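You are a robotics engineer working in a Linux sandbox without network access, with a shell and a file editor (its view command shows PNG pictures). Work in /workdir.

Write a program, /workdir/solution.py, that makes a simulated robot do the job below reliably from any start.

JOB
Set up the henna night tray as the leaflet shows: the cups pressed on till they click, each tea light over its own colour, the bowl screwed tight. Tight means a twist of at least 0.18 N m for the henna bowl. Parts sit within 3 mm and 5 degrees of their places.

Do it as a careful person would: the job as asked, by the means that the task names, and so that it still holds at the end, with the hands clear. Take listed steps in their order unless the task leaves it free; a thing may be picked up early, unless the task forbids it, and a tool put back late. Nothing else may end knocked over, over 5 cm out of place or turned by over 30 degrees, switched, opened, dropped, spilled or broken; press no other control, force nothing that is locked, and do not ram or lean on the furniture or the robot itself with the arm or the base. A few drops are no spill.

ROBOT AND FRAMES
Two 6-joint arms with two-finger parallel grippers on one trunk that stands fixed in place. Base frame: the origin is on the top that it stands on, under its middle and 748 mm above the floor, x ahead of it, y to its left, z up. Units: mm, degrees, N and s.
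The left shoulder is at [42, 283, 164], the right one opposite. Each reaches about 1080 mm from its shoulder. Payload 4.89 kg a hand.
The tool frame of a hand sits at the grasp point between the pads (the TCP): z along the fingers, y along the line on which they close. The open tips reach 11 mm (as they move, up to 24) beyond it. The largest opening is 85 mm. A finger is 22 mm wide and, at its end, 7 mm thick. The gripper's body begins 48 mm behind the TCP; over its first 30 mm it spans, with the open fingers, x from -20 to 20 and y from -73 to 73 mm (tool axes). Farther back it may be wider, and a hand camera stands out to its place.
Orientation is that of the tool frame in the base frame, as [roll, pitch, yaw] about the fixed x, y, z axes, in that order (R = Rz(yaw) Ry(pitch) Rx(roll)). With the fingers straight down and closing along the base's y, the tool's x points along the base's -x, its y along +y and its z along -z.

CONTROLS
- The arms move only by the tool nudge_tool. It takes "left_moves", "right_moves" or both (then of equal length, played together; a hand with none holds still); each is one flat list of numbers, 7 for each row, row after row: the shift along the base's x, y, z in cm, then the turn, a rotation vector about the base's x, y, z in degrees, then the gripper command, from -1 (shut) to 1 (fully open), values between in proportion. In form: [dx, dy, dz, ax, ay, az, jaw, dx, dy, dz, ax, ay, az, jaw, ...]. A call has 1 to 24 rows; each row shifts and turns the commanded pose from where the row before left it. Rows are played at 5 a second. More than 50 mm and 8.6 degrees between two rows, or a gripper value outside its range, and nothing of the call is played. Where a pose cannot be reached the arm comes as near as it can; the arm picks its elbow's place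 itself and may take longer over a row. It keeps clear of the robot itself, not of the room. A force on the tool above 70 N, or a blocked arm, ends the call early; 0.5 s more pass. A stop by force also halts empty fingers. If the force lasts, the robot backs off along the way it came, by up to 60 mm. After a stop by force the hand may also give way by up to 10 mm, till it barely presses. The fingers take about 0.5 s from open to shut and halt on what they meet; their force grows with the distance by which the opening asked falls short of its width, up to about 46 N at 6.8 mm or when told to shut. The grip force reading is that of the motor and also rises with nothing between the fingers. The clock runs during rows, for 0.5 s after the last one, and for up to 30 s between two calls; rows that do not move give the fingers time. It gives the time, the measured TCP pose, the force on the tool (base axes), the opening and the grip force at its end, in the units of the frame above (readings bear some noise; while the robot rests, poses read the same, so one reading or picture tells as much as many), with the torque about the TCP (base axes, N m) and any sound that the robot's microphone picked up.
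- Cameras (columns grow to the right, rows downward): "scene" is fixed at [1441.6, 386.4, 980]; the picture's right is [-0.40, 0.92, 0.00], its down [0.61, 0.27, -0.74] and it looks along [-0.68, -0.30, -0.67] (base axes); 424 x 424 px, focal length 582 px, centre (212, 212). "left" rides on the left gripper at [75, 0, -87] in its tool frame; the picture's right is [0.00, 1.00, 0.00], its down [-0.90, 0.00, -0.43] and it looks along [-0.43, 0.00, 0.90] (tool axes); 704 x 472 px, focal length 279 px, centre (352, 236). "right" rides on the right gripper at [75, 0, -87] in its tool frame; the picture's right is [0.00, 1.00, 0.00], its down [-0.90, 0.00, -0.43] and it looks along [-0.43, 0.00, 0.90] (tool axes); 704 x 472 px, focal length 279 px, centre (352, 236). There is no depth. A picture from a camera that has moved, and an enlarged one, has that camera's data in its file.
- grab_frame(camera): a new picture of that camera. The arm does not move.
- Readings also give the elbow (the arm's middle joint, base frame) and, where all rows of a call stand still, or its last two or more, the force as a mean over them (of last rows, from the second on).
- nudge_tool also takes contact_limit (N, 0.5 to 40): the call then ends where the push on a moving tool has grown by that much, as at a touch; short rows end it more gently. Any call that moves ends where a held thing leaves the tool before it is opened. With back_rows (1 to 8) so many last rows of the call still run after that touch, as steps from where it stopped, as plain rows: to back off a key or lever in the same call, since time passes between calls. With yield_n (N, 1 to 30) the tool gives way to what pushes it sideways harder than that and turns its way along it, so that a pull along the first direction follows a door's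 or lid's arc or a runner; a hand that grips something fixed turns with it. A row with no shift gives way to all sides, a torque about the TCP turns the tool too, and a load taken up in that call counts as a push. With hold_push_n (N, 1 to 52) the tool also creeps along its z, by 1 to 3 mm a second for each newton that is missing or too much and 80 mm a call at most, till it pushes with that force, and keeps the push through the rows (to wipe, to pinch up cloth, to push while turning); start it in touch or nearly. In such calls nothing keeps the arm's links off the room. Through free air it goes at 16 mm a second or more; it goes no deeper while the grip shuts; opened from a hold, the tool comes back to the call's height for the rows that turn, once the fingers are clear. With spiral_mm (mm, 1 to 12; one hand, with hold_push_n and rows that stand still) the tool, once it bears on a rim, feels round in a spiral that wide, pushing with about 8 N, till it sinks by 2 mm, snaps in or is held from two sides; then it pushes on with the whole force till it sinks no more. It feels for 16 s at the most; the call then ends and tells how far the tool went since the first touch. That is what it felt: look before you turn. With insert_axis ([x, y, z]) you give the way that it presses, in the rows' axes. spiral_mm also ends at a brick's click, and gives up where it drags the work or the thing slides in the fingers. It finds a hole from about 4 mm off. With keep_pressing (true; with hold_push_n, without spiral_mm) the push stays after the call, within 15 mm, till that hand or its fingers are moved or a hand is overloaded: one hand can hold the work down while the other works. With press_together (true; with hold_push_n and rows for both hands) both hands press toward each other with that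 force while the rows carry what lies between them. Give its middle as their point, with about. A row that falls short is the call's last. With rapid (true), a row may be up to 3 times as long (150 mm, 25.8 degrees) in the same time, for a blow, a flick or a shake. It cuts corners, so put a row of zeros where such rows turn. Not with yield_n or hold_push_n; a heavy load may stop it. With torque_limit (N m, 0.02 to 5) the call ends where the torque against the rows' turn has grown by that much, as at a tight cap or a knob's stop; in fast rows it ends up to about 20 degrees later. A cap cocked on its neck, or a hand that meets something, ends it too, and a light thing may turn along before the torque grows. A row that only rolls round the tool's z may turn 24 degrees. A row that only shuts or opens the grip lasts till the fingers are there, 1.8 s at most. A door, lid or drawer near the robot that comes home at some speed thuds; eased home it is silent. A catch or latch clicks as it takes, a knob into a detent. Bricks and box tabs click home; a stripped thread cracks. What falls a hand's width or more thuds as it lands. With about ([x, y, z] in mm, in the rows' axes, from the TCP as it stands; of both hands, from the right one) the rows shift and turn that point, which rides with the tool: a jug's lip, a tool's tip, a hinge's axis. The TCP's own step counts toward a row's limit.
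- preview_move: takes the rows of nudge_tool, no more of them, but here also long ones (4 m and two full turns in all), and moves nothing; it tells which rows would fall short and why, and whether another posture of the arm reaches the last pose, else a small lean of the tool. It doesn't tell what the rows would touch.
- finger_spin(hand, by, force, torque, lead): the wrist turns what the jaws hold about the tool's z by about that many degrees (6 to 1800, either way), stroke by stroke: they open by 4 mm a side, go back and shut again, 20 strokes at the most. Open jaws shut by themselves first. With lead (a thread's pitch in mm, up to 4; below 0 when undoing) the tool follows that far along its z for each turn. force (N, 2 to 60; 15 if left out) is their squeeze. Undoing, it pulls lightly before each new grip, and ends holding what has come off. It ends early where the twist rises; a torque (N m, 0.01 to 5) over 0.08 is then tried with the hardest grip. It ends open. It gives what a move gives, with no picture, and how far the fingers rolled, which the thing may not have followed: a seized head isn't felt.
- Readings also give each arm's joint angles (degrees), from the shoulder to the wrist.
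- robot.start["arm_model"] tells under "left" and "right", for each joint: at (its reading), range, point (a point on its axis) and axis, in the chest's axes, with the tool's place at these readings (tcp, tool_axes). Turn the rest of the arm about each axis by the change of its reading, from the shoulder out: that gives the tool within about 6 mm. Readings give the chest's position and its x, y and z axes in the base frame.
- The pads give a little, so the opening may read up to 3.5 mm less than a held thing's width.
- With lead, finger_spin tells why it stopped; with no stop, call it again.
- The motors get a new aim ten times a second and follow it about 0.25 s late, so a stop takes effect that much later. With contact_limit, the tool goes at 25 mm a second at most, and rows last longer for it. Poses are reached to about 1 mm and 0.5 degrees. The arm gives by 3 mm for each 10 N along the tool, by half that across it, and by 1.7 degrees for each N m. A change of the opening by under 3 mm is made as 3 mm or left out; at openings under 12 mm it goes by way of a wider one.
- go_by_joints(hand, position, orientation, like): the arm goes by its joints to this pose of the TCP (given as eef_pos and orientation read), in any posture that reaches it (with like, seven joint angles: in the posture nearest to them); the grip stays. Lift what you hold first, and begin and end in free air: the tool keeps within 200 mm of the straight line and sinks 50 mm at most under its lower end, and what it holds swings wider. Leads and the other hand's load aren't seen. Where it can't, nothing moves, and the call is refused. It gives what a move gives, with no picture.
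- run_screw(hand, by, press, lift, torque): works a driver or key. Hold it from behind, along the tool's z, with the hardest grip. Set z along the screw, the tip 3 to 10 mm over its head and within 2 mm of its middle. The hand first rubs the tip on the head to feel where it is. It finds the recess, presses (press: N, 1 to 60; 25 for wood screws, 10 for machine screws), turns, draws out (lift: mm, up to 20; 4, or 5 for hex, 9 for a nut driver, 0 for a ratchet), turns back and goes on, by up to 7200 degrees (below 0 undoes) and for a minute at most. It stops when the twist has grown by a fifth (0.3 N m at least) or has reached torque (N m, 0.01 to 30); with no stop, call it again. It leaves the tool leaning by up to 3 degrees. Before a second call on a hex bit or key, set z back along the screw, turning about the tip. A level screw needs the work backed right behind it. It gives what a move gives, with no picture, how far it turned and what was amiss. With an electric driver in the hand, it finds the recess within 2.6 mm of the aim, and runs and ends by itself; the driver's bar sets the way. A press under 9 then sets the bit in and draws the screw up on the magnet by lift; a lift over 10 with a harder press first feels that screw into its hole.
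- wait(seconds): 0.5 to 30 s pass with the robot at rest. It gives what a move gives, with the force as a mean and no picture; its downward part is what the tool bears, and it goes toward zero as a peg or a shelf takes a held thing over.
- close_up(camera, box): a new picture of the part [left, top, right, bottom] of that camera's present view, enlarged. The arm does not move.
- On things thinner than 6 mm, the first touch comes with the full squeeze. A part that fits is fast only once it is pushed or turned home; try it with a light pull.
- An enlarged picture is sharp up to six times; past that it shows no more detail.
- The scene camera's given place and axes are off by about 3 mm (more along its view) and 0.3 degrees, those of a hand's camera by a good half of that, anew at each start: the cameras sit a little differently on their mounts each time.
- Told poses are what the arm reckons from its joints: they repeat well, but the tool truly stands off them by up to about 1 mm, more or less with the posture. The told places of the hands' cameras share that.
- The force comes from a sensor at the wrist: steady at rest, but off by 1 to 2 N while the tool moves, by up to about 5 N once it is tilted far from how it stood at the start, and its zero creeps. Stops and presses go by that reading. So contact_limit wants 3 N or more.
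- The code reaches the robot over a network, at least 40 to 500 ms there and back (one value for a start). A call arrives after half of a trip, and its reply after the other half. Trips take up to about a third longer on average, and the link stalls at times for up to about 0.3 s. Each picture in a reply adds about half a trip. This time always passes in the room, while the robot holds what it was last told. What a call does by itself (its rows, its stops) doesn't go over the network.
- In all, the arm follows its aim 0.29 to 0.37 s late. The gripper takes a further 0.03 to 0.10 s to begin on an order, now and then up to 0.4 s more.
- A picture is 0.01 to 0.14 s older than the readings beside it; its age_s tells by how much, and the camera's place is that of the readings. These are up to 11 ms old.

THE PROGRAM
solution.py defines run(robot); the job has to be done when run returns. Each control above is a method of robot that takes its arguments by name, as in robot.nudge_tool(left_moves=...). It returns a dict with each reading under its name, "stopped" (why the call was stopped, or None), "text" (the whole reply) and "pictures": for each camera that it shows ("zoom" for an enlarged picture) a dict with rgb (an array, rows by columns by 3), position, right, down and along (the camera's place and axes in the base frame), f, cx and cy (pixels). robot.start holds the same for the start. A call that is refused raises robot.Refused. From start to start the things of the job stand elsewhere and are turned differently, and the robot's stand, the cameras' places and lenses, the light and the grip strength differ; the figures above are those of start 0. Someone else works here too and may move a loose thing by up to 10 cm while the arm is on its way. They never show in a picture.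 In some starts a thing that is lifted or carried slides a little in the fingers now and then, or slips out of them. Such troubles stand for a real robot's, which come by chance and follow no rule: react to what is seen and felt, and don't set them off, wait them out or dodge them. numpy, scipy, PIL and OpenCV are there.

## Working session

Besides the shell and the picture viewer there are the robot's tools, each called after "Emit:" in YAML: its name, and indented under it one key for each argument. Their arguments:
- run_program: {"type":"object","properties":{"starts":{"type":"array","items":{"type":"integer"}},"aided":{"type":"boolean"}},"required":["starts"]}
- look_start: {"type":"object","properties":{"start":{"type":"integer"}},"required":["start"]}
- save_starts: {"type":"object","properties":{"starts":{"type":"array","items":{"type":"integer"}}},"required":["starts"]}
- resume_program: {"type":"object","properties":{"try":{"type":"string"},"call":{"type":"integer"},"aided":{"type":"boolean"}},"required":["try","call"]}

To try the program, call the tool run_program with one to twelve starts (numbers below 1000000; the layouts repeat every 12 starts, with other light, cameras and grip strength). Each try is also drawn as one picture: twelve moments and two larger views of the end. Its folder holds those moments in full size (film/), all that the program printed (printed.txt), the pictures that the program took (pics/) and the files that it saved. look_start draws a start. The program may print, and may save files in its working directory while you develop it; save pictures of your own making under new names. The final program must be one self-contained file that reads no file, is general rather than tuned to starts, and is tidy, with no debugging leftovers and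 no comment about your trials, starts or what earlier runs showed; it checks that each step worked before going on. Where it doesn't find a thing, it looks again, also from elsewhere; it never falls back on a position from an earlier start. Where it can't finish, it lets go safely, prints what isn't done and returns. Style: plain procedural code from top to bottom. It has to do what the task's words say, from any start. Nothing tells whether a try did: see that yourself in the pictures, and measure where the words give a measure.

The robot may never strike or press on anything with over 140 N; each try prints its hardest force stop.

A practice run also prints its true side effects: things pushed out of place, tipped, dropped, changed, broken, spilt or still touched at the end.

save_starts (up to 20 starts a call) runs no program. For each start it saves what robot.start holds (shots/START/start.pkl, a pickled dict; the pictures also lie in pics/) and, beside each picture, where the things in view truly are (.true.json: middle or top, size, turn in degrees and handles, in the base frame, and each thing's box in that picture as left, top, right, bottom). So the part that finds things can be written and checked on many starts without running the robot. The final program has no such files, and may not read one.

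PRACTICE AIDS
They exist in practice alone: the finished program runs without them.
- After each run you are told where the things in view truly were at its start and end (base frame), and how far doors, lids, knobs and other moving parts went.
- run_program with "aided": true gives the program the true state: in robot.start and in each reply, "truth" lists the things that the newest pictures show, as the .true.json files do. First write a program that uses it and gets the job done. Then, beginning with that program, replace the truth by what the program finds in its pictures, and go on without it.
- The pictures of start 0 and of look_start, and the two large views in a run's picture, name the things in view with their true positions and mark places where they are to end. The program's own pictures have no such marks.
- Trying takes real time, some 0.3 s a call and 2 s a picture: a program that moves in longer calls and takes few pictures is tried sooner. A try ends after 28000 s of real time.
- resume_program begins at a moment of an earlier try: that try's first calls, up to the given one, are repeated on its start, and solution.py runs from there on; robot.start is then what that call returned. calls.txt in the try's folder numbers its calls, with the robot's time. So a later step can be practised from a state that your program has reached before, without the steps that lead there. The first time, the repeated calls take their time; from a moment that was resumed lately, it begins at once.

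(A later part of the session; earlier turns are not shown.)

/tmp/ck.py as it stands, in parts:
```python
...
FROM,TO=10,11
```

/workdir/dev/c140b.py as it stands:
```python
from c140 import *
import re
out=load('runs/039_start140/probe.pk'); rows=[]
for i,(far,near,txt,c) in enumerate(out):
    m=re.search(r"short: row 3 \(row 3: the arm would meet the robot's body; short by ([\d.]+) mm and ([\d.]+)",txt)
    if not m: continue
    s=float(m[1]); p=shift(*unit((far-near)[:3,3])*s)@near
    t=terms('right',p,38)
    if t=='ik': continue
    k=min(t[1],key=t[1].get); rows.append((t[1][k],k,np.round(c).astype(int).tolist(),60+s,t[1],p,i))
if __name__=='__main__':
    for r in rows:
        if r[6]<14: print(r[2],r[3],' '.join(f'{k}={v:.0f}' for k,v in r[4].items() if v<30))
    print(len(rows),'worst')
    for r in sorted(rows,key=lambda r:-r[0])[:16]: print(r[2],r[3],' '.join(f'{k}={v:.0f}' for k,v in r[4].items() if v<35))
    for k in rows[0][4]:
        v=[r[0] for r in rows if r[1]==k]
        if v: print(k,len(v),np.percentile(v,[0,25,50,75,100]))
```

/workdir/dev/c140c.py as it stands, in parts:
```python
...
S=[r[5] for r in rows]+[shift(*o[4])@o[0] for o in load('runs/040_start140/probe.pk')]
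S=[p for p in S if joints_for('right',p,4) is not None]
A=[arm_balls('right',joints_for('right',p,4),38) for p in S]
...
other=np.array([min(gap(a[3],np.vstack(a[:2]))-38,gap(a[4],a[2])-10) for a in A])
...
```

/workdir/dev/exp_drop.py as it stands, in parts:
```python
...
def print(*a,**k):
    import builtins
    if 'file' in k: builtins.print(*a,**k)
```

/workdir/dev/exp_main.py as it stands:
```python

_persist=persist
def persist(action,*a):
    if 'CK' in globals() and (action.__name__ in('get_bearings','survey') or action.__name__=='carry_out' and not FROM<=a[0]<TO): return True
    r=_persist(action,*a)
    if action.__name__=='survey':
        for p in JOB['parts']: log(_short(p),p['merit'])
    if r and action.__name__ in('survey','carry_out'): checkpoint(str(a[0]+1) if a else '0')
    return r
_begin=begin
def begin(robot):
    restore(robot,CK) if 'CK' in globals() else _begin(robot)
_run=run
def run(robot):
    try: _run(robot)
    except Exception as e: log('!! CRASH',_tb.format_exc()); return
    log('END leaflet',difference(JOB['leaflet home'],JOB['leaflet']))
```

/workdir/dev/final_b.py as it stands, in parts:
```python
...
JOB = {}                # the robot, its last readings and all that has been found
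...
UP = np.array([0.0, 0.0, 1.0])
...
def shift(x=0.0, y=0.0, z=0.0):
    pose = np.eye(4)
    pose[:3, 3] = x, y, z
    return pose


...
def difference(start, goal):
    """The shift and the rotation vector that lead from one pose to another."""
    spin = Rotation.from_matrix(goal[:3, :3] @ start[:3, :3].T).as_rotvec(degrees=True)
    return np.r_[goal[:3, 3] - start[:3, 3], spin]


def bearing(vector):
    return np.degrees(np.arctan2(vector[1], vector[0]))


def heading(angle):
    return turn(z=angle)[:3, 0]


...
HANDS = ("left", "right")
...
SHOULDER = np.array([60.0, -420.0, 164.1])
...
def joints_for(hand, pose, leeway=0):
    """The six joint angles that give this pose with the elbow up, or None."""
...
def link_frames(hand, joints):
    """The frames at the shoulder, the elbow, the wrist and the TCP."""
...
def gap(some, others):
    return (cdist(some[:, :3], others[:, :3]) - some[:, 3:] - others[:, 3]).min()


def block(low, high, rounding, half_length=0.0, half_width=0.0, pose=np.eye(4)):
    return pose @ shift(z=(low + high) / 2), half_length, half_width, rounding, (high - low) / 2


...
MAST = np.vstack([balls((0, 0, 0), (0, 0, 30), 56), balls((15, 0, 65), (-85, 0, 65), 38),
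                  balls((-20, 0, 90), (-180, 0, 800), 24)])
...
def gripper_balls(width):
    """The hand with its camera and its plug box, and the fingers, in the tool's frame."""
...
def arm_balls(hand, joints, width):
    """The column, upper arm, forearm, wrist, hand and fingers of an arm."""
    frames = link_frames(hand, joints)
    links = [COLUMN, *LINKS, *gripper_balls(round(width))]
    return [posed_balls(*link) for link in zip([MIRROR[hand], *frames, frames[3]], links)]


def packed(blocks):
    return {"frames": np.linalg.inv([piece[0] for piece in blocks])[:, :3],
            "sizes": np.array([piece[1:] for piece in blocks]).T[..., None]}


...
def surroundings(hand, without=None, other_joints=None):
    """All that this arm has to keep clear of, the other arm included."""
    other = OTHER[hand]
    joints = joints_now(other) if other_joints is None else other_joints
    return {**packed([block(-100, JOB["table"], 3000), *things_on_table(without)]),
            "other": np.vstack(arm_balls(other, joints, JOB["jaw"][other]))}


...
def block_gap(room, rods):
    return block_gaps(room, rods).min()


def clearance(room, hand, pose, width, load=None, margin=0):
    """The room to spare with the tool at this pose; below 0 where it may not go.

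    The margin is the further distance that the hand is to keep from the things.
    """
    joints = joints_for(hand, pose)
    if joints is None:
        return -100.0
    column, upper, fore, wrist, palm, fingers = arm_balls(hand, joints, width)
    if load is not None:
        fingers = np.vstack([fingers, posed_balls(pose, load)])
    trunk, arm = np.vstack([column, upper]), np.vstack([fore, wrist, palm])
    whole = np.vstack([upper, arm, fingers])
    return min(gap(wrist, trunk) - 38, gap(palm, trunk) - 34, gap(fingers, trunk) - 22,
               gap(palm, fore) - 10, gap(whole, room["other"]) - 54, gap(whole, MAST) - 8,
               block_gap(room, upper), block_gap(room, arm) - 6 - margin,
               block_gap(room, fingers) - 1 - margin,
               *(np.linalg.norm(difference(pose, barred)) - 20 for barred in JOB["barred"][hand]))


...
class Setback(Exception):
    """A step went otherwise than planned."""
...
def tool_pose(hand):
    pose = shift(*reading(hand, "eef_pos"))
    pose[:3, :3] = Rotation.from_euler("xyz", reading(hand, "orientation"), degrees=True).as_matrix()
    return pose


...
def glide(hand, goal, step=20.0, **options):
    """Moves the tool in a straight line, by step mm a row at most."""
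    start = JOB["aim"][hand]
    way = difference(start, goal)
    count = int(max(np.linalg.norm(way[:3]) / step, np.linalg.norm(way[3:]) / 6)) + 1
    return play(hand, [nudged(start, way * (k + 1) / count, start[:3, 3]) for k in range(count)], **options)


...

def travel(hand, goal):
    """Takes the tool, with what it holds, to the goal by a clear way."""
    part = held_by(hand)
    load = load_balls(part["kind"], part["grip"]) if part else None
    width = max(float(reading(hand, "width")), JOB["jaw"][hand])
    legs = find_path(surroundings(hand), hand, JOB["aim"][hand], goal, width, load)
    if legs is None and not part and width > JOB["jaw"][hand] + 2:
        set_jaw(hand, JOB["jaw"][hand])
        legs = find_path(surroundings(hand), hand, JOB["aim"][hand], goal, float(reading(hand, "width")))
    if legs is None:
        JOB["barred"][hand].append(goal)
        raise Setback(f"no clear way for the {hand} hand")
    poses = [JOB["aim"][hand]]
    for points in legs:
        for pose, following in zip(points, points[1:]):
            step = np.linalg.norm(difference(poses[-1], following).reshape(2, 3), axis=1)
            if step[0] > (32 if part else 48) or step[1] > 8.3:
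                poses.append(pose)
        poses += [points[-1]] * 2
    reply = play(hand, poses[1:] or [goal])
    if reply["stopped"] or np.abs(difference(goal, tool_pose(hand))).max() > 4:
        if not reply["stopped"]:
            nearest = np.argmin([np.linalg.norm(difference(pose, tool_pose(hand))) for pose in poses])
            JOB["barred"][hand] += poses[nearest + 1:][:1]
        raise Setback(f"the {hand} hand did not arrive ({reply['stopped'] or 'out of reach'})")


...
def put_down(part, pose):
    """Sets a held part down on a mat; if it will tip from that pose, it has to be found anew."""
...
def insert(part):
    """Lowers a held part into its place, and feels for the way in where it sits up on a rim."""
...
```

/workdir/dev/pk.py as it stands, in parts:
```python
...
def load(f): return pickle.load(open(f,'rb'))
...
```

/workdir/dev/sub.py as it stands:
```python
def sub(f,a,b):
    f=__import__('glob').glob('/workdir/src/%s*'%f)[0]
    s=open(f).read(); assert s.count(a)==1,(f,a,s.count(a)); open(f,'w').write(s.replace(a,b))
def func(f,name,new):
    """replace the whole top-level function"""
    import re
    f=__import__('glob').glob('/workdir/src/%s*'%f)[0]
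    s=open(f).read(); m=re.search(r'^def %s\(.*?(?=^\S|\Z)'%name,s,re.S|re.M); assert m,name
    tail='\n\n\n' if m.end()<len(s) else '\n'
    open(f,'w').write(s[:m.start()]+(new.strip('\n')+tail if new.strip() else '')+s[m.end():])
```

```bash
cd /workdir && cat > dev/c140f.py <<'E'
from c140c import *
keep=[i for i in range(len(S)) if other[i]>8]
F=np.array([link_frames('right',joints_for('right',S[i],4))[0] for i in keep]); TP=np.array([S[i] for i in keep])
palm,fing=gripper_balls(38); H=np.vstack([palm,fing]); g=np.r_[[{40:0,24:1,30:2,26:3}[int(r)] for r in palm[:,3]],[4]*len(fing)]
Hb=np.einsum('nij,mj->nmi',TP,np.c_[H[:,:3],np.ones(len(H))]); Hu=np.einsum('nij,nmj->nmi',np.linalg.inv(F),Hb)[...,:3]; Hb=Hb[...,:3]-SHOULDER
rng=np.random.default_rng(0)
def res(p,kb,full=False):
    s=p[4:].reshape(-1,4); rad=H[:,3]+np.r_[p[:4],0][g]
    d=np.stack([np.linalg.norm((Hb if i<kb else Hu)-q[:3],axis=2)-rad-q[3] for i,q in enumerate(s)],2)
    return d if full else d.min(axis=(1,2))
for kb,ku in ((1,1),(2,2),(2,3)):
    best=None
    for i in range(8):
        s0=np.r_[np.c_[rng.normal(0,5,(kb,2)),rng.uniform(-170,0,kb),np.full(kb,95)],np.c_[rng.normal(0,8,ku),rng.uniform(90,160,ku),rng.uniform(-20,60,ku)*np.arange(ku),np.full(ku,95)]]
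        r=least_squares(res,np.r_[0,0,-20,0,s0.ravel()],loss='cauchy',f_scale=4,max_nfev=50,args=(kb,))
        if best is None or r.cost<best.cost: best=r
    K=kb+ku; a=res(best.x,kb,True).reshape(len(F),-1).argmin(1)
    print(kb,ku,best.x[:4],np.percentile(best.fun,[0,5,25,50,75,95,99]));print(np.c_[best.x[4:].reshape(-1,4),np.bincount(a%K,minlength=K)],np.bincount(g[a//K]))
E
./py dev/c140f.py
```

```text
1 1 [  0.     1.12 -13.38  -1.4 ] [-21.37  -7.14  -2.15   0.36   3.13  23.61  48.45]
[[  -6.63   -1.18 -113.06  106.35  189.  ]
 [ -23.52  135.95    4.61  110.37  393.  ]] [  0  65 101   1 415]
2 2 [  0.     1.67 -13.1   -1.17] [-16.97  -7.03  -1.62   0.02   1.41   5.02  11.62]
[[  -0.43    0.01  -16.02   85.69   21.  ]
 [  -7.97   -2.75 -125.9   109.02  155.  ]
 [  -5.89  137.65   -3.86   91.51  307.  ]
 [  -2.66   16.94    9.33   91.35   99.  ]] [  0  70  88   1 423]
2 3 [  0.     1.67 -13.1   -1.17] [-17.03  -7.03  -1.62   0.01   1.4    5.02  11.62]
[[  -8.07   -2.87 -125.94  109.17  155.  ]
 [   0.52    0.48  -17.01   84.61   20.  ]
 [  -5.96  137.66   -3.83   91.58  307.  ]
 [  -1.     17.31    8.51   89.57   99.  ]
 [ -12.68  103.08   67.23   94.1     1.  ]] [  0  70  88   1 423]
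```

```bash
cd /workdir && cat > dev/c140g.py <<'E'
from c140c import *
keep=[i for i in range(len(S)) if other[i]>8]
R=[]
for i in keep:
    a=A[i]; palm=a[4]; f=link_frames('right',joints_for('right',S[i],4))[0]
    G={'fing':a[5],'body':palm[palm[:,3]==40],'cam':palm[palm[:,3]==30]-(0,0,0,12),'plug':palm[palm[:,3]==26],'kn':palm[palm[:,3]==24]}
    base=packed([block(-50,95,76,pose=shift(*SHOULDER[:2]))]); d={}
    for g,r in G.items():
        d[g,'base']=block_gap(base,r); d[g,'col']=gap(r,np.c_[np.linspace(SHOULDER*(1,1,0),SHOULDER,18),np.full(18,60)]); d[g,'up']=gap(r,a[1])
    k=min(d,key=d.get); r=G[k[0]]; n=r[np.argmin(np.hypot(*(r[:,:2]-SHOULDER[:2]).T)-r[:,3])]
    R.append((k,d[k],n[2],bearing(n[:3]-SHOULDER),np.hypot(*(n[:2]-SHOULDER[:2]))-n[3]))
for k in sorted({r[0] for r in R}):
    v=[r[1] for r in R if r[0]==k]; print(k,len(v),np.percentile(v,[0,5,25,50,75,95,100]))
v=np.array([r[2:] for r in R if r[0]==('fing','base')])
for z in range(-20,140,12):
    w=v[(v[:,0]>=z)&(v[:,0]<z+12)]
    if len(w): print(z,len(w),np.percentile(w[:,2],[0,50,100]))
E
./py dev/c140g.py
```

```text
('cam', 'up') 98 [ 2.02  9.86 20.39 22.27 24.34 28.38 34.49]
('fing', 'base') 170 [-7.8  -0.65 14.4  21.09 26.31 30.33 31.05]
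('fing', 'col') 7 [20.4  20.97 22.47 23.18 24.6  25.3  25.4 ]
('fing', 'up') 253 [  2.66   9.83  18.32  23.01  26.49  30.92 176.27]
('kn', 'up') 52 [10.15 12.58 23.92 28.22 31.03 34.2  39.93]
('plug', 'up') 2 [23.1 23.2 23.6 24.1 24.6 25.  25.1]
-8 3 [76.92 87.33 89.89]
4 3 [ 79.23  90.65 100.62]
16 12 [ 86.67  95.82 107.05]
28 24 [ 91.07 101.04 106.63]
40 25 [ 89.7  100.94 106.87]
52 22 [ 90.69 101.57 106.85]
64 28 [ 94.17 100.79 106.43]
76 11 [ 73.01  91.31 103.59]
88 20 [68.2  82.57 98.9 ]
100 16 [ 72.49  81.92 104.29]
112 4 [79.12 80.31 87.76]
124 2 [80.79 81.74 82.7 ]
```

```bash
cd /workdir && cat > dev/c140h.py <<'E'
from c140c import *
keep=[i for i in range(len(S)) if other[i]>8]
F=np.array([link_frames('right',joints_for('right',S[i],4))[0] for i in keep]); TP=np.array([S[i] for i in keep]); U=np.linalg.inv(F)@TP; Bs=shift(*-SHOULDER*(1,1,0))@TP
def seg(P,a,b):
    a,b=np.array(a,float),np.array(b,float); t=np.clip((P-a)@(b-a)/((b-a)@(b-a)+1e-9),0,1); return np.linalg.norm(P-a-t[...,None]*(b-a),axis=-1)
def res(p,full=False):
    s=p[7:].reshape(-1,4); s=np.r_[s,s*(1,-1,1,1)]; h=np.c_[s[:,:3],np.ones(len(s))]
    Hu=np.einsum('nij,mj->nmi',U,h)[...,:3]; Hb=np.einsum('nij,mj->nmi',Bs,h)[...,:3]
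    d=np.stack([seg(Hb,(0,0,p[0]),(0,0,p[1]))-p[2],seg(Hb,(0,0,64),(0,0,184))-p[3],seg(Hu,(0,38,0),(0,p[4],0))-60,seg(Hu,(0,138,p[5]),(0,138,400))-p[6]],2)-s[:,3:]
    return d if full else d.min(axis=(1,2))
rng=np.random.default_rng(0)
for init in ([(0,20,6,30),(0,36,-67,55),(83,5,-100,35)],[(0,20,12,30),(0,25,-10,30),(0,36,-67,55),(83,5,-100,35),(60,5,-115,35)]):
    best=None
    for i in range(12):
        r=least_squares(res,np.r_[30,70,78,62,150,0,52,(init+rng.normal(0,4,np.shape(init))).ravel()],loss='cauchy',f_scale=2,max_nfev=60)
        if best is None or r.cost<best.cost: best=r
    K=len(init); a=res(best.x,True).reshape(len(F),-1).argmin(1)
    print(best.x[:7],np.percentile(best.fun,[0,5,25,50,75,95,99]));print(np.c_[best.x[7:].reshape(-1,4),np.bincount(a//4%K,minlength=K)],np.bincount(a%4)); print(best.fun[:14])
E
./py dev/c140h.py
```

```text
[ 43.49  43.49  90.18  74.05 144.09  -6.57  74.18] [-20.1   -7.58  -1.95  -0.1    1.75   5.91  10.98]
[[ -0.2   18.11  10.91  25.66 396.  ]
 [ -1.91  33.68 -63.4   42.87  99.  ]
 [ 79.53   3.07 -97.34  26.71  87.  ]] [152 103  36 291]
[-13.21  -6.73  -6.13  -5.6   -2.66  -1.75   0.25   0.92  -1.99  -6.04  -6.34 -11.17  -0.11   0.56]
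[ 41.74  41.74  90.32  74.   152.14  -8.75  73.34] [-20.16  -7.78  -1.74  -0.08   1.29   5.27  10.22]
[[   0.09   18.35   13.54   23.81  367.  ]
 [  -0.44   37.5   -27.11   25.92   73.  ]
 [  -0.66   36.63  -71.96   41.03   56.  ]
 [  80.36   -2.98  -95.18   25.33   86.  ]
 [  59.18    0.83 -112.55   34.2     0.  ]] [153 100  40 289]
[-12.69  -6.29  -5.74  -5.26  -2.36  -1.3    2.26   0.96  -2.07  -6.08  -6.27 -10.93   0.37   1.05]
```

```bash
cd /workdir && (timeout 250 ./plan > /tmp/plan_before.txt); cat > /tmp/e.py <<'E'
import sys; sys.path.insert(0,'dev')
from sub import *
sub('62','''def clearance(room, hand, pose, width, load=None, margin=0):''','''def body_gap(room, limbs):
    """The room to spare beyond what the robot itself keeps between an arm and its body."""
    column, upper, fore, wrist, palm, fingers = limbs
    trunk, whole = np.vstack([column, upper]), np.vstack(limbs[1:])
    return min(gap(wrist, trunk) - 38, gap(palm, trunk) - 34, gap(palm, fore) - 10,
               gap(fingers, column) - 22, gap(fingers, upper) - 31,
               gap(whole, room["other"]) - 54, gap(whole, MAST) - 8)


def clearance(room, hand, pose, width, load=None, margin=0):''')
sub('62','''    trunk, arm = np.vstack([column, upper]), np.vstack([fore, wrist, palm])
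    whole = np.vstack([upper, arm, fingers])
    return min(gap(wrist, trunk) - 38, gap(palm, trunk) - 34, gap(fingers, trunk) - 22,
               gap(palm, fore) - 10, gap(whole, room["other"]) - 54, gap(whole, MAST) - 8,
               block_gap(room, upper), block_gap(room, arm) - 6 - margin,
''','''    return min(body_gap(room, [column, upper, fore, wrist, palm, fingers]), block_gap(room, upper),
               block_gap(room, np.vstack([fore, wrist, palm])) - 6 - margin,
''')
sub('64','''def travel(hand, goal):
''','''def ease_away(hand, width, load):
    """Moves a hand that the robot's own body holds up a little way toward more room."""
    def room_at(pose):
        limbs = arm_balls(hand, joints_for(hand, pose), width)
        return body_gap(room, limbs) + 3 * min(clearance(room, hand, pose, width, load), 0)

    room, start = surroundings(hand), JOB["aim"][hand]
    poses = [shift(*20 * heading(angle) + rise * UP) @ start
             for rise in (0, 10) for angle in range(0, 360, 20)]
    poses = [pose for pose in poses if joints_for(hand, pose) is not None]
    glide(hand, max(poses, key=room_at, default=start), 5, contact_limit=8)


def travel(hand, goal, retries=2):
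''')
sub('64','''    if reply["stopped"] or np.abs(difference(goal, tool_pose(hand))).max() > 4:
        if not reply["stopped"]:
            nearest = np.argmin([np.linalg.norm(difference(pose, tool_pose(hand))) for pose in poses])
            JOB["barred"][hand] += poses[nearest + 1:][:1]
        raise Setback(f"the {hand} hand did not arrive ({reply['stopped'] or 'out of reach'})")
''','''    if reply["stopped"]:
        raise Setback(f"the {hand} hand did not arrive ({reply['stopped']})")
    if np.abs(difference(goal, tool_pose(hand))).max() > 4:
        nearest = np.argmin([np.linalg.norm(difference(pose, tool_pose(hand))) for pose in poses])
        held_up = "would meet" in reply["text"]
        if held_up:
            ease_away(hand, width, load)
        JOB["barred"][hand] += poses[nearest + 1:][:1]
        if not (held_up and retries):
            raise Setback(f"the {hand} hand did not arrive (out of reach)")
        travel(hand, goal, retries - 1)
''')
E
./py /tmp/e.py && ./mk && ./lint; timeout 250 ./plan > /tmp/plan_after.txt; wc -l /tmp/plan_*.txt; diff /tmp/plan_before.txt /tmp/plan_after.txt | cut -c1-200 | head -30
```

```text
2104 solution.py
  12 /tmp/plan_after.txt
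  12 /tmp/plan_before.txt
  24 total
1,7c1,7
< 0 31s ck ll l slow3 ll ll l pi:r(12 h60 p18>611,257 t0) rr bo:r(24 h31 p18>689,200 t0) rl ll l co:r(12 h103 p18>None)
< 1 33s ck ll rl rr rr LEAF l [  9. -18. -12.] ll LEAF r [ 27. -54. -20.] lr ll ll LEAF r [0. 0. 0.]
< 14 32s ck ll l LEAF r [36. 18.  0.] rr rr li:l(12 h14 p18>715,-163 t0) l pi:r(12 h60 p18>116,246 t0) rr bo:r(24 h31 p18>165,267 t0) rr rr rr LEAF r [0. 0. 0.]
< 4 39s ck ll cu:l(12 h19 p18>106,-231 t0) ll ll l li:l(12 h14 p18>214,-327 t0) l LEAF l [ 9. -9.  4.] ll bo:r(72 h1 p18>683,204 t61) bo:r(48 h31 p18>684,204 t0) rl ll ll LEAF l [0. 0. 0.]
< 5 13s ck ll l cu:l(36 h19 p18>101,-210 t0) ll ll ll lr ll ll l
< 6 37s ck ll rr rr rr LEAF l [  9. -18. -12.] ll LEAF l [0. 0. 0.] bo:r(48 h31 p18>477,283 t0) high205 rr rl r co:r(12 h103 p18>None)
< 7 38s ck cu:r(12 h19 p18>154,-65 t0) ll l cu:l(24 h19 p18>105,-247 t0) ll ll li:l(24 h14 p18>211,-308 t0) l pi:r(12 h60 p18>579,284 t0) rr bo:r(12 h31 p18>666,238 t0) rl rr co:r(12 h103 p18>None) hi
---
> 0 33s ck ll l slow3 ll ll l pi:r(12 h60 p18>611,257 t0) rr bo:r(24 h31 p18>689,200 t0) rl ll l co:r(12 h103 p18>None)
> 1 30s ck ll rl rr rr LEAF l [  9. -18. -12.] ll LEAF r [ 27. -54. -20.] lr ll ll LEAF r [0. 0. 0.]
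> 14 33s ck ll l LEAF r [36. 18.  0.] rr rr li:l(12 h14 p18>715,-163 t0) l pi:r(12 h60 p18>116,246 t0) rr bo:r(24 h31 p18>165,267 t0) rr rr rr LEAF r [0. 0. 0.]
> 4 37s ck ll cu:l(12 h19 p18>106,-231 t0) ll ll l li:l(12 h14 p18>214,-327 t0) l LEAF l [ 9. -9.  4.] ll bo:r(72 h1 p18>683,204 t61) bo:r(48 h31 p18>684,204 t0) rl ll ll LEAF l [0. 0. 0.]
> 5 12s ck ll l cu:l(36 h19 p18>101,-210 t0) ll ll ll lr ll ll l
> 6 31s ck ll rr rr rr LEAF l [  9. -18. -12.] ll LEAF l [0. 0. 0.] bo:r(48 h31 p18>477,283 t0) high205 rr rl r co:r(12 h103 p18>None)
> 7 40s ck cu:r(12 h19 p18>154,-65 t0) ll l cu:l(24 h19 p18>105,-247 t0) ll ll li:l(24 h14 p18>211,-308 t0) slow3 l pi:r(12 h60 p18>579,284 t0) rr bo:r(12 h31 p18>666,238 t0) rl rr co:r(12 h103 p18>No
9c9
< 21 29s ck rl ll ll l li:l(36 h14 p18>131,-251 t0) slow9 ll l LEAF l [18.  0. -8.] ll ll ll LEAF l [0. 0. 0.]
---
> 21 27s ck rl ll ll l li:l(36 h14 p18>131,-251 t0) slow8 ll l LEAF l [18.  0. -8.] ll ll ll LEAF l [0. 0. 0.]
11,12c11,12
< 11 49s ck cu:l(12 h19 p18>454,-264 t0) rr cu:l(12 h19 p18>640,-255 t0) l cu:l(24 h19 p18>525,-329 t0) ll rl li:l(12 h14 p18>705,-200 t0) lr r bo:r(12 h31 p18>149,246 t0) rr rr rr
< 15 21s ck ll lr rl rr ll LEAF r [ 9. -9. -8.] lr rl ll LEAF r [0. 0. 0.]
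---
> 11 46s ck cu:l(12 h19 p18>454,-264 t0) rr cu:l(12 h19 p18>640,-255 t0) l cu:l(24 h19 p18>525,-329 t0) ll rl li:l(12 h14 p18>705,-200 t0) lr r bo:r(12 h31 p18>149,246 t0) rr rr rr
> 15 18s ck ll lr rl rr ll LEAF r [ 9. -9. -8.] lr rl ll LEAF r [0. 0. 0.]
```

```bash
cd /workdir && f(){ sed -E 's/ [0-9]+s//; s/ ?slow[0-9]+//g' $1; }; diff <(f /tmp/plan_before.txt) <(f /tmp/plan_after.txt) && echo "same plans"; grep '^8 ' /tmp/plan_after.txt
# resume in the stuck state of 036 with the program state taken from the logged repeat
cat > /tmp/mkck.py <<'E'
import pickle
V=pickle.load(open('runs/037_start140/v052.pk','rb')); J=V['job']; J['searched']={}; J['refuted']=[]
open('/tmp/ck.py','w').write('\nCK=%r\nFROM,TO=7,8\n'%(pickle.dumps((J,181,52)),))
E
./py /tmp/mkck.py; cat > /tmp/stuck.py <<'E'

_begin2=begin
def begin(robot):
    _begin2(robot); JOB['reading']=robot.start; JOB['aim']={h:tool_pose(h) for h in HANDS}; JOB['jaw']['right']=34.0
    p=next(p for p in JOB['parts'] if p['kind']=='light' and p['state']=='loose')
    p.update(state='held',hand='right',grip=np.linalg.inv(tool_pose('right'))@shift(164,-390,18))
    JOB['barred']={h:[] for h in HANDS}
    put_down(p,shift(211.9,-303.6,-2.6))
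E
./mk dev/hooks.py /tmp/ck.py dev/exp_main.py /tmp/stuck.py
```

```text
same plans
8 32s ck ll cu:l(24 h19 p18>79,-164 t0) ll ll l li:r(36 h14 p18>211,-303 t0) slow7 lr l LEAF l [ 27. -18.   0.] ll ll ll LEAF l [0. 0. 0.]
2204 solution.py
```

Emit:
resume_program:
  try: "036_start140"
  call: 181

```text
start 140: the program ran to its end; ended at 431 s after 24 calls; force stops 0; side effects: none; picture: runs/041_start140/film.png
truly, at the start (base frame, mm): henna tray middle [351.0, 1.0, 37.0], turned 44.0 degrees; turned pillar middle [643.0, 247.0, 29.0], turned 40.0 degrees; cone carrier middle [552.0, 121.0, 7.0], turned -142.0 degrees; domed lid middle [242.0, -195.0, 17.0], turned -52.0 degrees; bridal henna cone middle [472.0, 209.0, 58.0], turned 40.0 degrees; tea light middle [130.0, -207.0, 6.0], turned 166.0 degrees; bridal henna cone middle [511.0, 241.0, 58.0], turned 40.0 degrees; tea light middle [167.0, -388.0, 6.0], turned -20.0 degrees; bridal henna cone middle [549.0, 273.0, 58.0], turned 40.0 degrees; tea light middle [186.0, -264.0, 6.0], turned -113.0 degrees; bridal henna cone middle [588.0, 305.0, 58.0], turned 40.0 degrees; tea light middle [202.0, -144.0, 6.0], turned 43.0 degrees; henna bowl middle [734.0, 180.0, 18.0], turned -162.0 degrees; candle cup middle [6.0, -188.0, 10.0], turned -13.0 degrees; candle cup middle [91.0, -141.0, 10.0], turned -47.0 degrees; candle cup middle [148.0, -87.0, 10.0], turned -47.0 degrees
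truly, at the end (base frame, mm): henna tray middle [351.0, 0.0, 37.0], turned 44.0 degrees; turned pillar middle [643.0, 247.0, 29.0], turned 40.0 degrees; cone carrier middle [552.0, 121.0, 7.0], turned -142.0 degrees; domed lid middle [242.0, -195.0, 17.0], turned -52.0 degrees; bridal henna cone middle [472.0, 209.0, 58.0], turned 40.0 degrees; tea light middle [353.0, 98.0, 19.0], turned -75.0 degrees; bridal henna cone middle [511.0, 241.0, 58.0], turned 40.0 degrees; tea light middle [449.0, -2.0, 19.0], turned -36.0 degrees; bridal henna cone middle [549.0, 273.0, 58.0], turned 40.0 degrees; tea light middle [348.0, -97.0, 19.0], turned -10.0 degrees; bridal henna cone middle [588.0, 305.0, 58.0], turned 40.0 degrees; tea light middle [252.0, 3.0, 19.0], turned -18.0 degrees; henna bowl middle [734.0, 180.0, 18.0], turned -162.0 degrees; candle cup middle [449.0, -2.0, 7.0], turned -75.0 degrees; candle cup middle [253.0, 3.0, 7.0], turned -93.0 degrees; candle cup middle [353.0, 98.0, 7.0], turned -63.0 degrees
```

```bash
cd /workdir && ./lg 41 140 181 190 210 | head -14; grep SEAT runs/041_start140/log.txt; ./mk && ./lint; cp solution.py dev/final_c.py
```

```text
[181 v52] > put_down (light,[211.9,-303.6,-2.6] t0.0/0 y0.0)
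[182 v52]  r 7  [172.3,-384.9,43.4] [180.0,35.9,30.2] F [-0.9,0.9,-1.5] Mz 0.15 w 37.6 13.2 ["right hand out of reach,approached as far as the arm can: row 1 (row 1: the arm would meet the robots body; short by
[183 v52]  r 5 {cl: 8} [191.6,-378.4,43.8] [-180.0,35.8,30.2] F [-0.6,-0.2,-1.8] Mz 0.1 w 37.6 13.6 
[184 v52]  r 6  [219.8,-298.2,48.3] [-180.0,35.9,30.2] F [-0.6,0.1,-0.5] Mz 0.12 w 37.6 13.6 
[185 v52]  r 5 {cl: 4} [220.0,-298.1,28.2] [-180.0,35.9,30.2] F [0.2,0.1,-0.6] Mz 0.09 w 37.6 13.1 
[186 v52]  r 8 {cl: 3} [219.9,-298.1,23.9] [-180.0,35.9,30.2] F [-0.6,0.4,0.3] Mz 0.15 w 37.6 13.6 [row 5 (right hand): TOUCH]
[186 v52] > let_go (right,loose)
[187 v52]  r 1  [219.9,-298.1,23.9] [-180.0,35.9,30.2] F [-0.6,0.4,-0.3] Mz 0.15 w 55.6 0.0 
[188 v52]  r 4  [219.9,-298.0,63.8] [180.0,35.8,30.2] F [0.4,0.8,-1.9] Mz 0.09 w 55.6 0.0 
[188 v52] > seek (light)
[188 v52] = choose_grasp ((light),[69.3,-69.3,14.5] t0.0/0 y0.0) -> (<light green loose [211.7,-303.3,-1.4] t0.1/30 y-0.0>,left,[-0.0,-0.0,30.5] t180.0/90 y105.0,None)  
[188 v52] > pick (light,left,[-0.0,-0.0,30.5] t180.0/90 y105.0)
[189 v52]  r 24  [52.7,-285.9,501.2] [-163.2,1.0,161.8] F [0.2,0.7,-0.5] Mz 0.01 w 55.6 0.0 
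[190 v52]  r 17  [-91.4,-275.1,708.7] [180.0,0.2,-83.8] F [-0.5,-0.5,-1.2] Mz -0.03 w 55.6 0.1 
[204 v56 426s r50] SEAT True light [ 0.15 -0.34  1.25] 0.0 0.89
2104 solution.py
```

Emit:
run_program:
  starts: [164,176,188,200,156,168,147,159,148,160,161,173]

```text
start 164: the program ran to its end; ended at 842 s after 365 calls; force stops 0; side effects: none; picture: runs/042_start164/film.png
truly, at the start (base frame, mm): henna tray middle [351.0, 1.0, 37.0], turned 44.0 degrees; turned pillar middle [643.0, 247.0, 29.0], turned 40.0 degrees; cone carrier middle [552.0, 121.0, 7.0], turned -142.0 degrees; domed lid middle [242.0, -195.0, 17.0], turned -52.0 degrees; bridal henna cone middle [472.0, 209.0, 58.0], turned 40.0 degrees; tea light middle [130.0, -207.0, 6.0], turned 166.0 degrees; bridal henna cone middle [511.0, 241.0, 58.0], turned 40.0 degrees; tea light middle [167.0, -388.0, 6.0], turned -20.0 degrees; bridal henna cone middle [549.0, 273.0, 58.0], turned 40.0 degrees; tea light middle [186.0, -264.0, 6.0], turned -113.0 degrees; bridal henna cone middle [588.0, 305.0, 58.0], turned 40.0 degrees; tea light middle [202.0, -144.0, 6.0], turned 43.0 degrees; henna bowl middle [734.0, 180.0, 18.0], turned -162.0 degrees; candle cup middle [6.0, -188.0, 10.0], turned -13.0 degrees; candle cup middle [91.0, -141.0, 10.0], turned -47.0 degrees; candle cup middle [148.0, -87.0, 10.0], turned -47.0 degrees
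truly, at the end (base frame, mm): henna tray middle [348.0, 3.0, 37.0], turned 43.0 degrees; turned pillar middle [349.0, 3.0, 26.0], turned 35.0 degrees; cone carrier middle [348.0, 3.0, 66.0], turned -137.0 degrees; domed lid middle [349.0, 2.0, 128.0], turned -24.0 degrees; bridal henna cone middle [385.0, 38.0, 55.0], turned -143.0 degrees; tea light middle [352.0, 101.0, 20.0], turned -76.0 degrees; bridal henna cone middle [314.0, 41.0, 55.0], turned 97.0 degrees; tea light middle [447.0, 0.0, 20.0], turned 38.0 degrees; bridal henna cone middle [312.0, -33.0, 55.0], turned 53.0 degrees; tea light middle [346.0, -95.0, 20.0], turned -10.0 degrees; bridal henna cone middle [385.0, -35.0, 55.0], turned 158.0 degrees; tea light middle [251.0, 6.0, 20.0], turned -19.0 degrees; henna bowl middle [348.0, 3.0, 95.0], turned 145.0 degrees; candle cup middle [446.0, 0.0, 8.0], turned -60.0 degrees; candle cup middle [251.0, 6.0, 8.0], turned -87.0 degrees; candle cup middle [352.0, 101.0, 8.0], turned -64.0 degrees
Setback: the cone is no longer where it was.

start 176: the program ran to its end; ended at 892 s after 363 calls; force stops 0; side effects: none; picture: runs/042_start176/film.png
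truly, at the start (base frame, mm): henna tray middle [351.0, 1.0, 39.0], turned 44.0 degrees; turned pillar middle [643.0, 247.0, 31.0], turned 40.0 degrees; cone carrier middle [552.0, 121.0, 9.0], turned -142.0 degrees; domed lid middle [242.0, -195.0, 19.0], turned -52.0 degrees; bridal henna cone middle [472.0, 209.0, 60.0], turned 40.0 degrees; tea light middle [130.0, -207.0, 8.0], turned 166.0 degrees; bridal henna cone middle [511.0, 241.0, 60.0], turned 40.0 degrees; tea light middle [167.0, -388.0, 8.0], turned -20.0 degrees; bridal henna cone middle [549.0, 273.0, 60.0], turned 40.0 degrees; tea light middle [186.0, -264.0, 8.0], turned -113.0 degrees; bridal henna cone middle [588.0, 305.0, 60.0], turned 40.0 degrees; tea light middle [202.0, -144.0, 8.0], turned 43.0 degrees; henna bowl middle [734.0, 180.0, 20.0], turned -162.0 degrees; candle cup middle [6.0, -188.0, 12.0], turned -13.0 degrees; candle cup middle [91.0, -141.0, 12.0], turned -47.0 degrees; candle cup middle [148.0, -87.0, 12.0], turned -47.0 degrees
truly, at the end (base frame, mm): henna tray middle [349.0, 2.0, 39.0], turned 49.0 degrees; turned pillar middle [350.0, 2.0, 28.0], turned 44.0 degrees; cone carrier middle [350.0, 2.0, 68.0], turned -131.0 degrees; domed lid middle [350.0, 1.0, 130.0], turned -33.0 degrees; bridal henna cone middle [385.0, 41.0, 57.0], turned -113.0 degrees; tea light middle [343.0, 100.0, 21.0], turned -71.0 degrees; bridal henna cone middle [310.0, 36.0, 57.0], turned 103.0 degrees; tea light middle [448.0, 8.0, 21.0], turned 44.0 degrees; bridal henna cone middle [315.0, -37.0, 57.0], turned 58.0 degrees; tea light middle [356.0, -97.0, 21.0], turned -124.0 degrees; bridal henna cone middle [389.0, -34.0, 57.0], turned 88.0 degrees; tea light middle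 [251.0, -4.0, 21.0], turned -13.0 degrees; henna bowl middle [349.0, 2.0, 97.0], turned 141.0 degrees; candle cup middle [447.0, 8.0, 9.0], turned -54.0 degrees; candle cup middle [252.0, -4.0, 9.0], turned -88.0 degrees; candle cup middle [343.0, 100.0, 9.0], turned -58.0 degrees
Setback: the light is no longer where it was.

start 188: the simulator could not run this start; take another

start 200: the simulator could not run this start; take another

start 156: the simulator could not run this start; take another

start 168: the simulator could not run this start; take another

start 147: the program ran to its end; ended at 739 s after 337 calls; force stops 0; side effects: none; picture: runs/042_start147/film.png
truly, at the start (base frame, mm): henna tray middle [484.0, 24.0, 40.0], turned 90.0 degrees; turned pillar middle [479.0, 399.0, 32.0], turned 88.0 degrees; cone carrier middle [545.0, 281.0, 10.0], turned 118.0 degrees; domed lid middle [583.0, -172.0, 20.0], turned -76.0 degrees; bridal henna cone middle [394.0, 247.0, 61.0], turned 88.0 degrees; tea light middle [535.0, -251.0, 9.0], turned -89.0 degrees; bridal henna cone middle [396.0, 297.0, 61.0], turned 88.0 degrees; tea light middle [603.0, -357.0, 9.0], turned 46.0 degrees; bridal henna cone middle [397.0, 347.0, 61.0], turned 88.0 degrees; tea light middle [592.0, -280.0, 9.0], turned -33.0 degrees; bridal henna cone middle [399.0, 397.0, 61.0], turned 88.0 degrees; tea light middle [459.0, -182.0, 9.0], turned 88.0 degrees; henna bowl middle [604.0, 389.0, 21.0], turned -2.0 degrees; candle cup middle [376.0, -335.0, 13.0], turned -2.0 degrees; candle cup middle [364.0, -259.0, 13.0], turned -120.0 degrees; candle cup middle [341.0, -183.0, 13.0], turned 84.0 degrees
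truly, at the end (base frame, mm): henna tray middle [483.0, 24.0, 40.0], turned 93.0 degrees; turned pillar middle [483.0, 24.0, 29.0], turned 40.0 degrees; cone carrier middle [484.0, 24.0, 69.0], turned 93.0 degrees; domed lid middle [484.0, 24.0, 131.0], turned -59.0 degrees; bridal henna cone middle [486.0, -29.0, 58.0], turned 90.0 degrees; tea light middle [556.0, -43.0, 22.0], turned 34.0 degrees; bridal henna cone middle [535.0, 28.0, 58.0], turned -14.0 degrees; tea light middle [417.0, -49.0, 22.0], turned 3.0 degrees; bridal henna cone middle [481.0, 75.0, 58.0], turned 90.0 degrees; tea light middle [410.0, 91.0, 22.0], turned 15.0 degrees; bridal henna cone middle [433.0, 20.0, 58.0], turned 105.0 degrees; tea light middle [549.0, 97.0, 22.0], turned 91.0 degrees; henna bowl middle [483.0, 24.0, 98.0], turned -74.0 degrees; candle cup middle [411.0, 90.0, 10.0], turned 121.0 degrees; candle cup middle [549.0, 96.0, 10.0], turned -132.0 degrees; candle cup middle [555.0, -42.0, 10.0], turned -168.0 degrees

start 159: the simulator could not run this start; take another

start 148: the simulator could not run this start; take another

start 160: the program ran to its end; ended at 851 s after 383 calls; force stops 0; side effects: none; picture: runs/042_start160/film.png
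truly, at the start (base frame, mm): henna tray middle [358.0, 28.0, 41.0], turned 47.0 degrees; turned pillar middle [612.0, 297.0, 33.0], turned 47.0 degrees; cone carrier middle [586.0, 165.0, 11.0], turned 77.0 degrees; domed lid middle [308.0, -208.0, 21.0], turned 49.0 degrees; bridal henna cone middle [448.0, 237.0, 62.0], turned 47.0 degrees; tea light middle [161.0, -183.0, 10.0], turned 49.0 degrees; bridal henna cone middle [482.0, 274.0, 62.0], turned 47.0 degrees; tea light middle [209.0, -346.0, 10.0], turned -115.0 degrees; bridal henna cone middle [516.0, 311.0, 62.0], turned 47.0 degrees; tea light middle [238.0, -250.0, 10.0], turned 49.0 degrees; bridal henna cone middle [550.0, 348.0, 62.0], turned 47.0 degrees; tea light middle [212.0, -125.0, 10.0], turned 49.0 degrees; henna bowl middle [763.0, 250.0, 16.0], turned -178.0 degrees; candle cup middle [30.0, -179.0, 14.0], turned -166.0 degrees; candle cup middle [115.0, -140.0, 14.0], turned 66.0 degrees; candle cup middle [137.0, -45.0, 14.0], turned 63.0 degrees
truly, at the end (base frame, mm): henna tray middle [355.0, 28.0, 41.0], turned 47.0 degrees; turned pillar middle [356.0, 28.0, 30.0], turned 5.0 degrees; cone carrier middle [355.0, 28.0, 70.0], turned 47.0 degrees; domed lid middle [355.0, 28.0, 132.0], turned 66.0 degrees; bridal henna cone middle [391.0, 66.0, 59.0], turned -121.0 degrees; tea light middle [351.0, 126.0, 23.0], turned 171.0 degrees; bridal henna cone middle [316.0, 63.0, 59.0], turned 107.0 degrees; tea light middle [453.0, 33.0, 23.0], turned -82.0 degrees; bridal henna cone middle [319.0, -11.0, 59.0], turned 63.0 degrees; tea light middle [359.0, -70.0, 23.0], turned 156.0 degrees; bridal henna cone middle [393.0, -9.0, 59.0], turned 78.0 degrees; tea light middle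 [257.0, 24.0, 23.0], turned -9.0 degrees; henna bowl middle [355.0, 28.0, 99.0], turned 170.0 degrees; candle cup middle [453.0, 32.0, 11.0], turned 136.0 degrees; candle cup middle [257.0, 24.0, 11.0], turned 23.0 degrees; candle cup middle [351.0, 126.0, 11.0], turned 65.0 degrees

start 161: the simulator could not run this start; take another

start 173: the simulator could not run this start; take another
```

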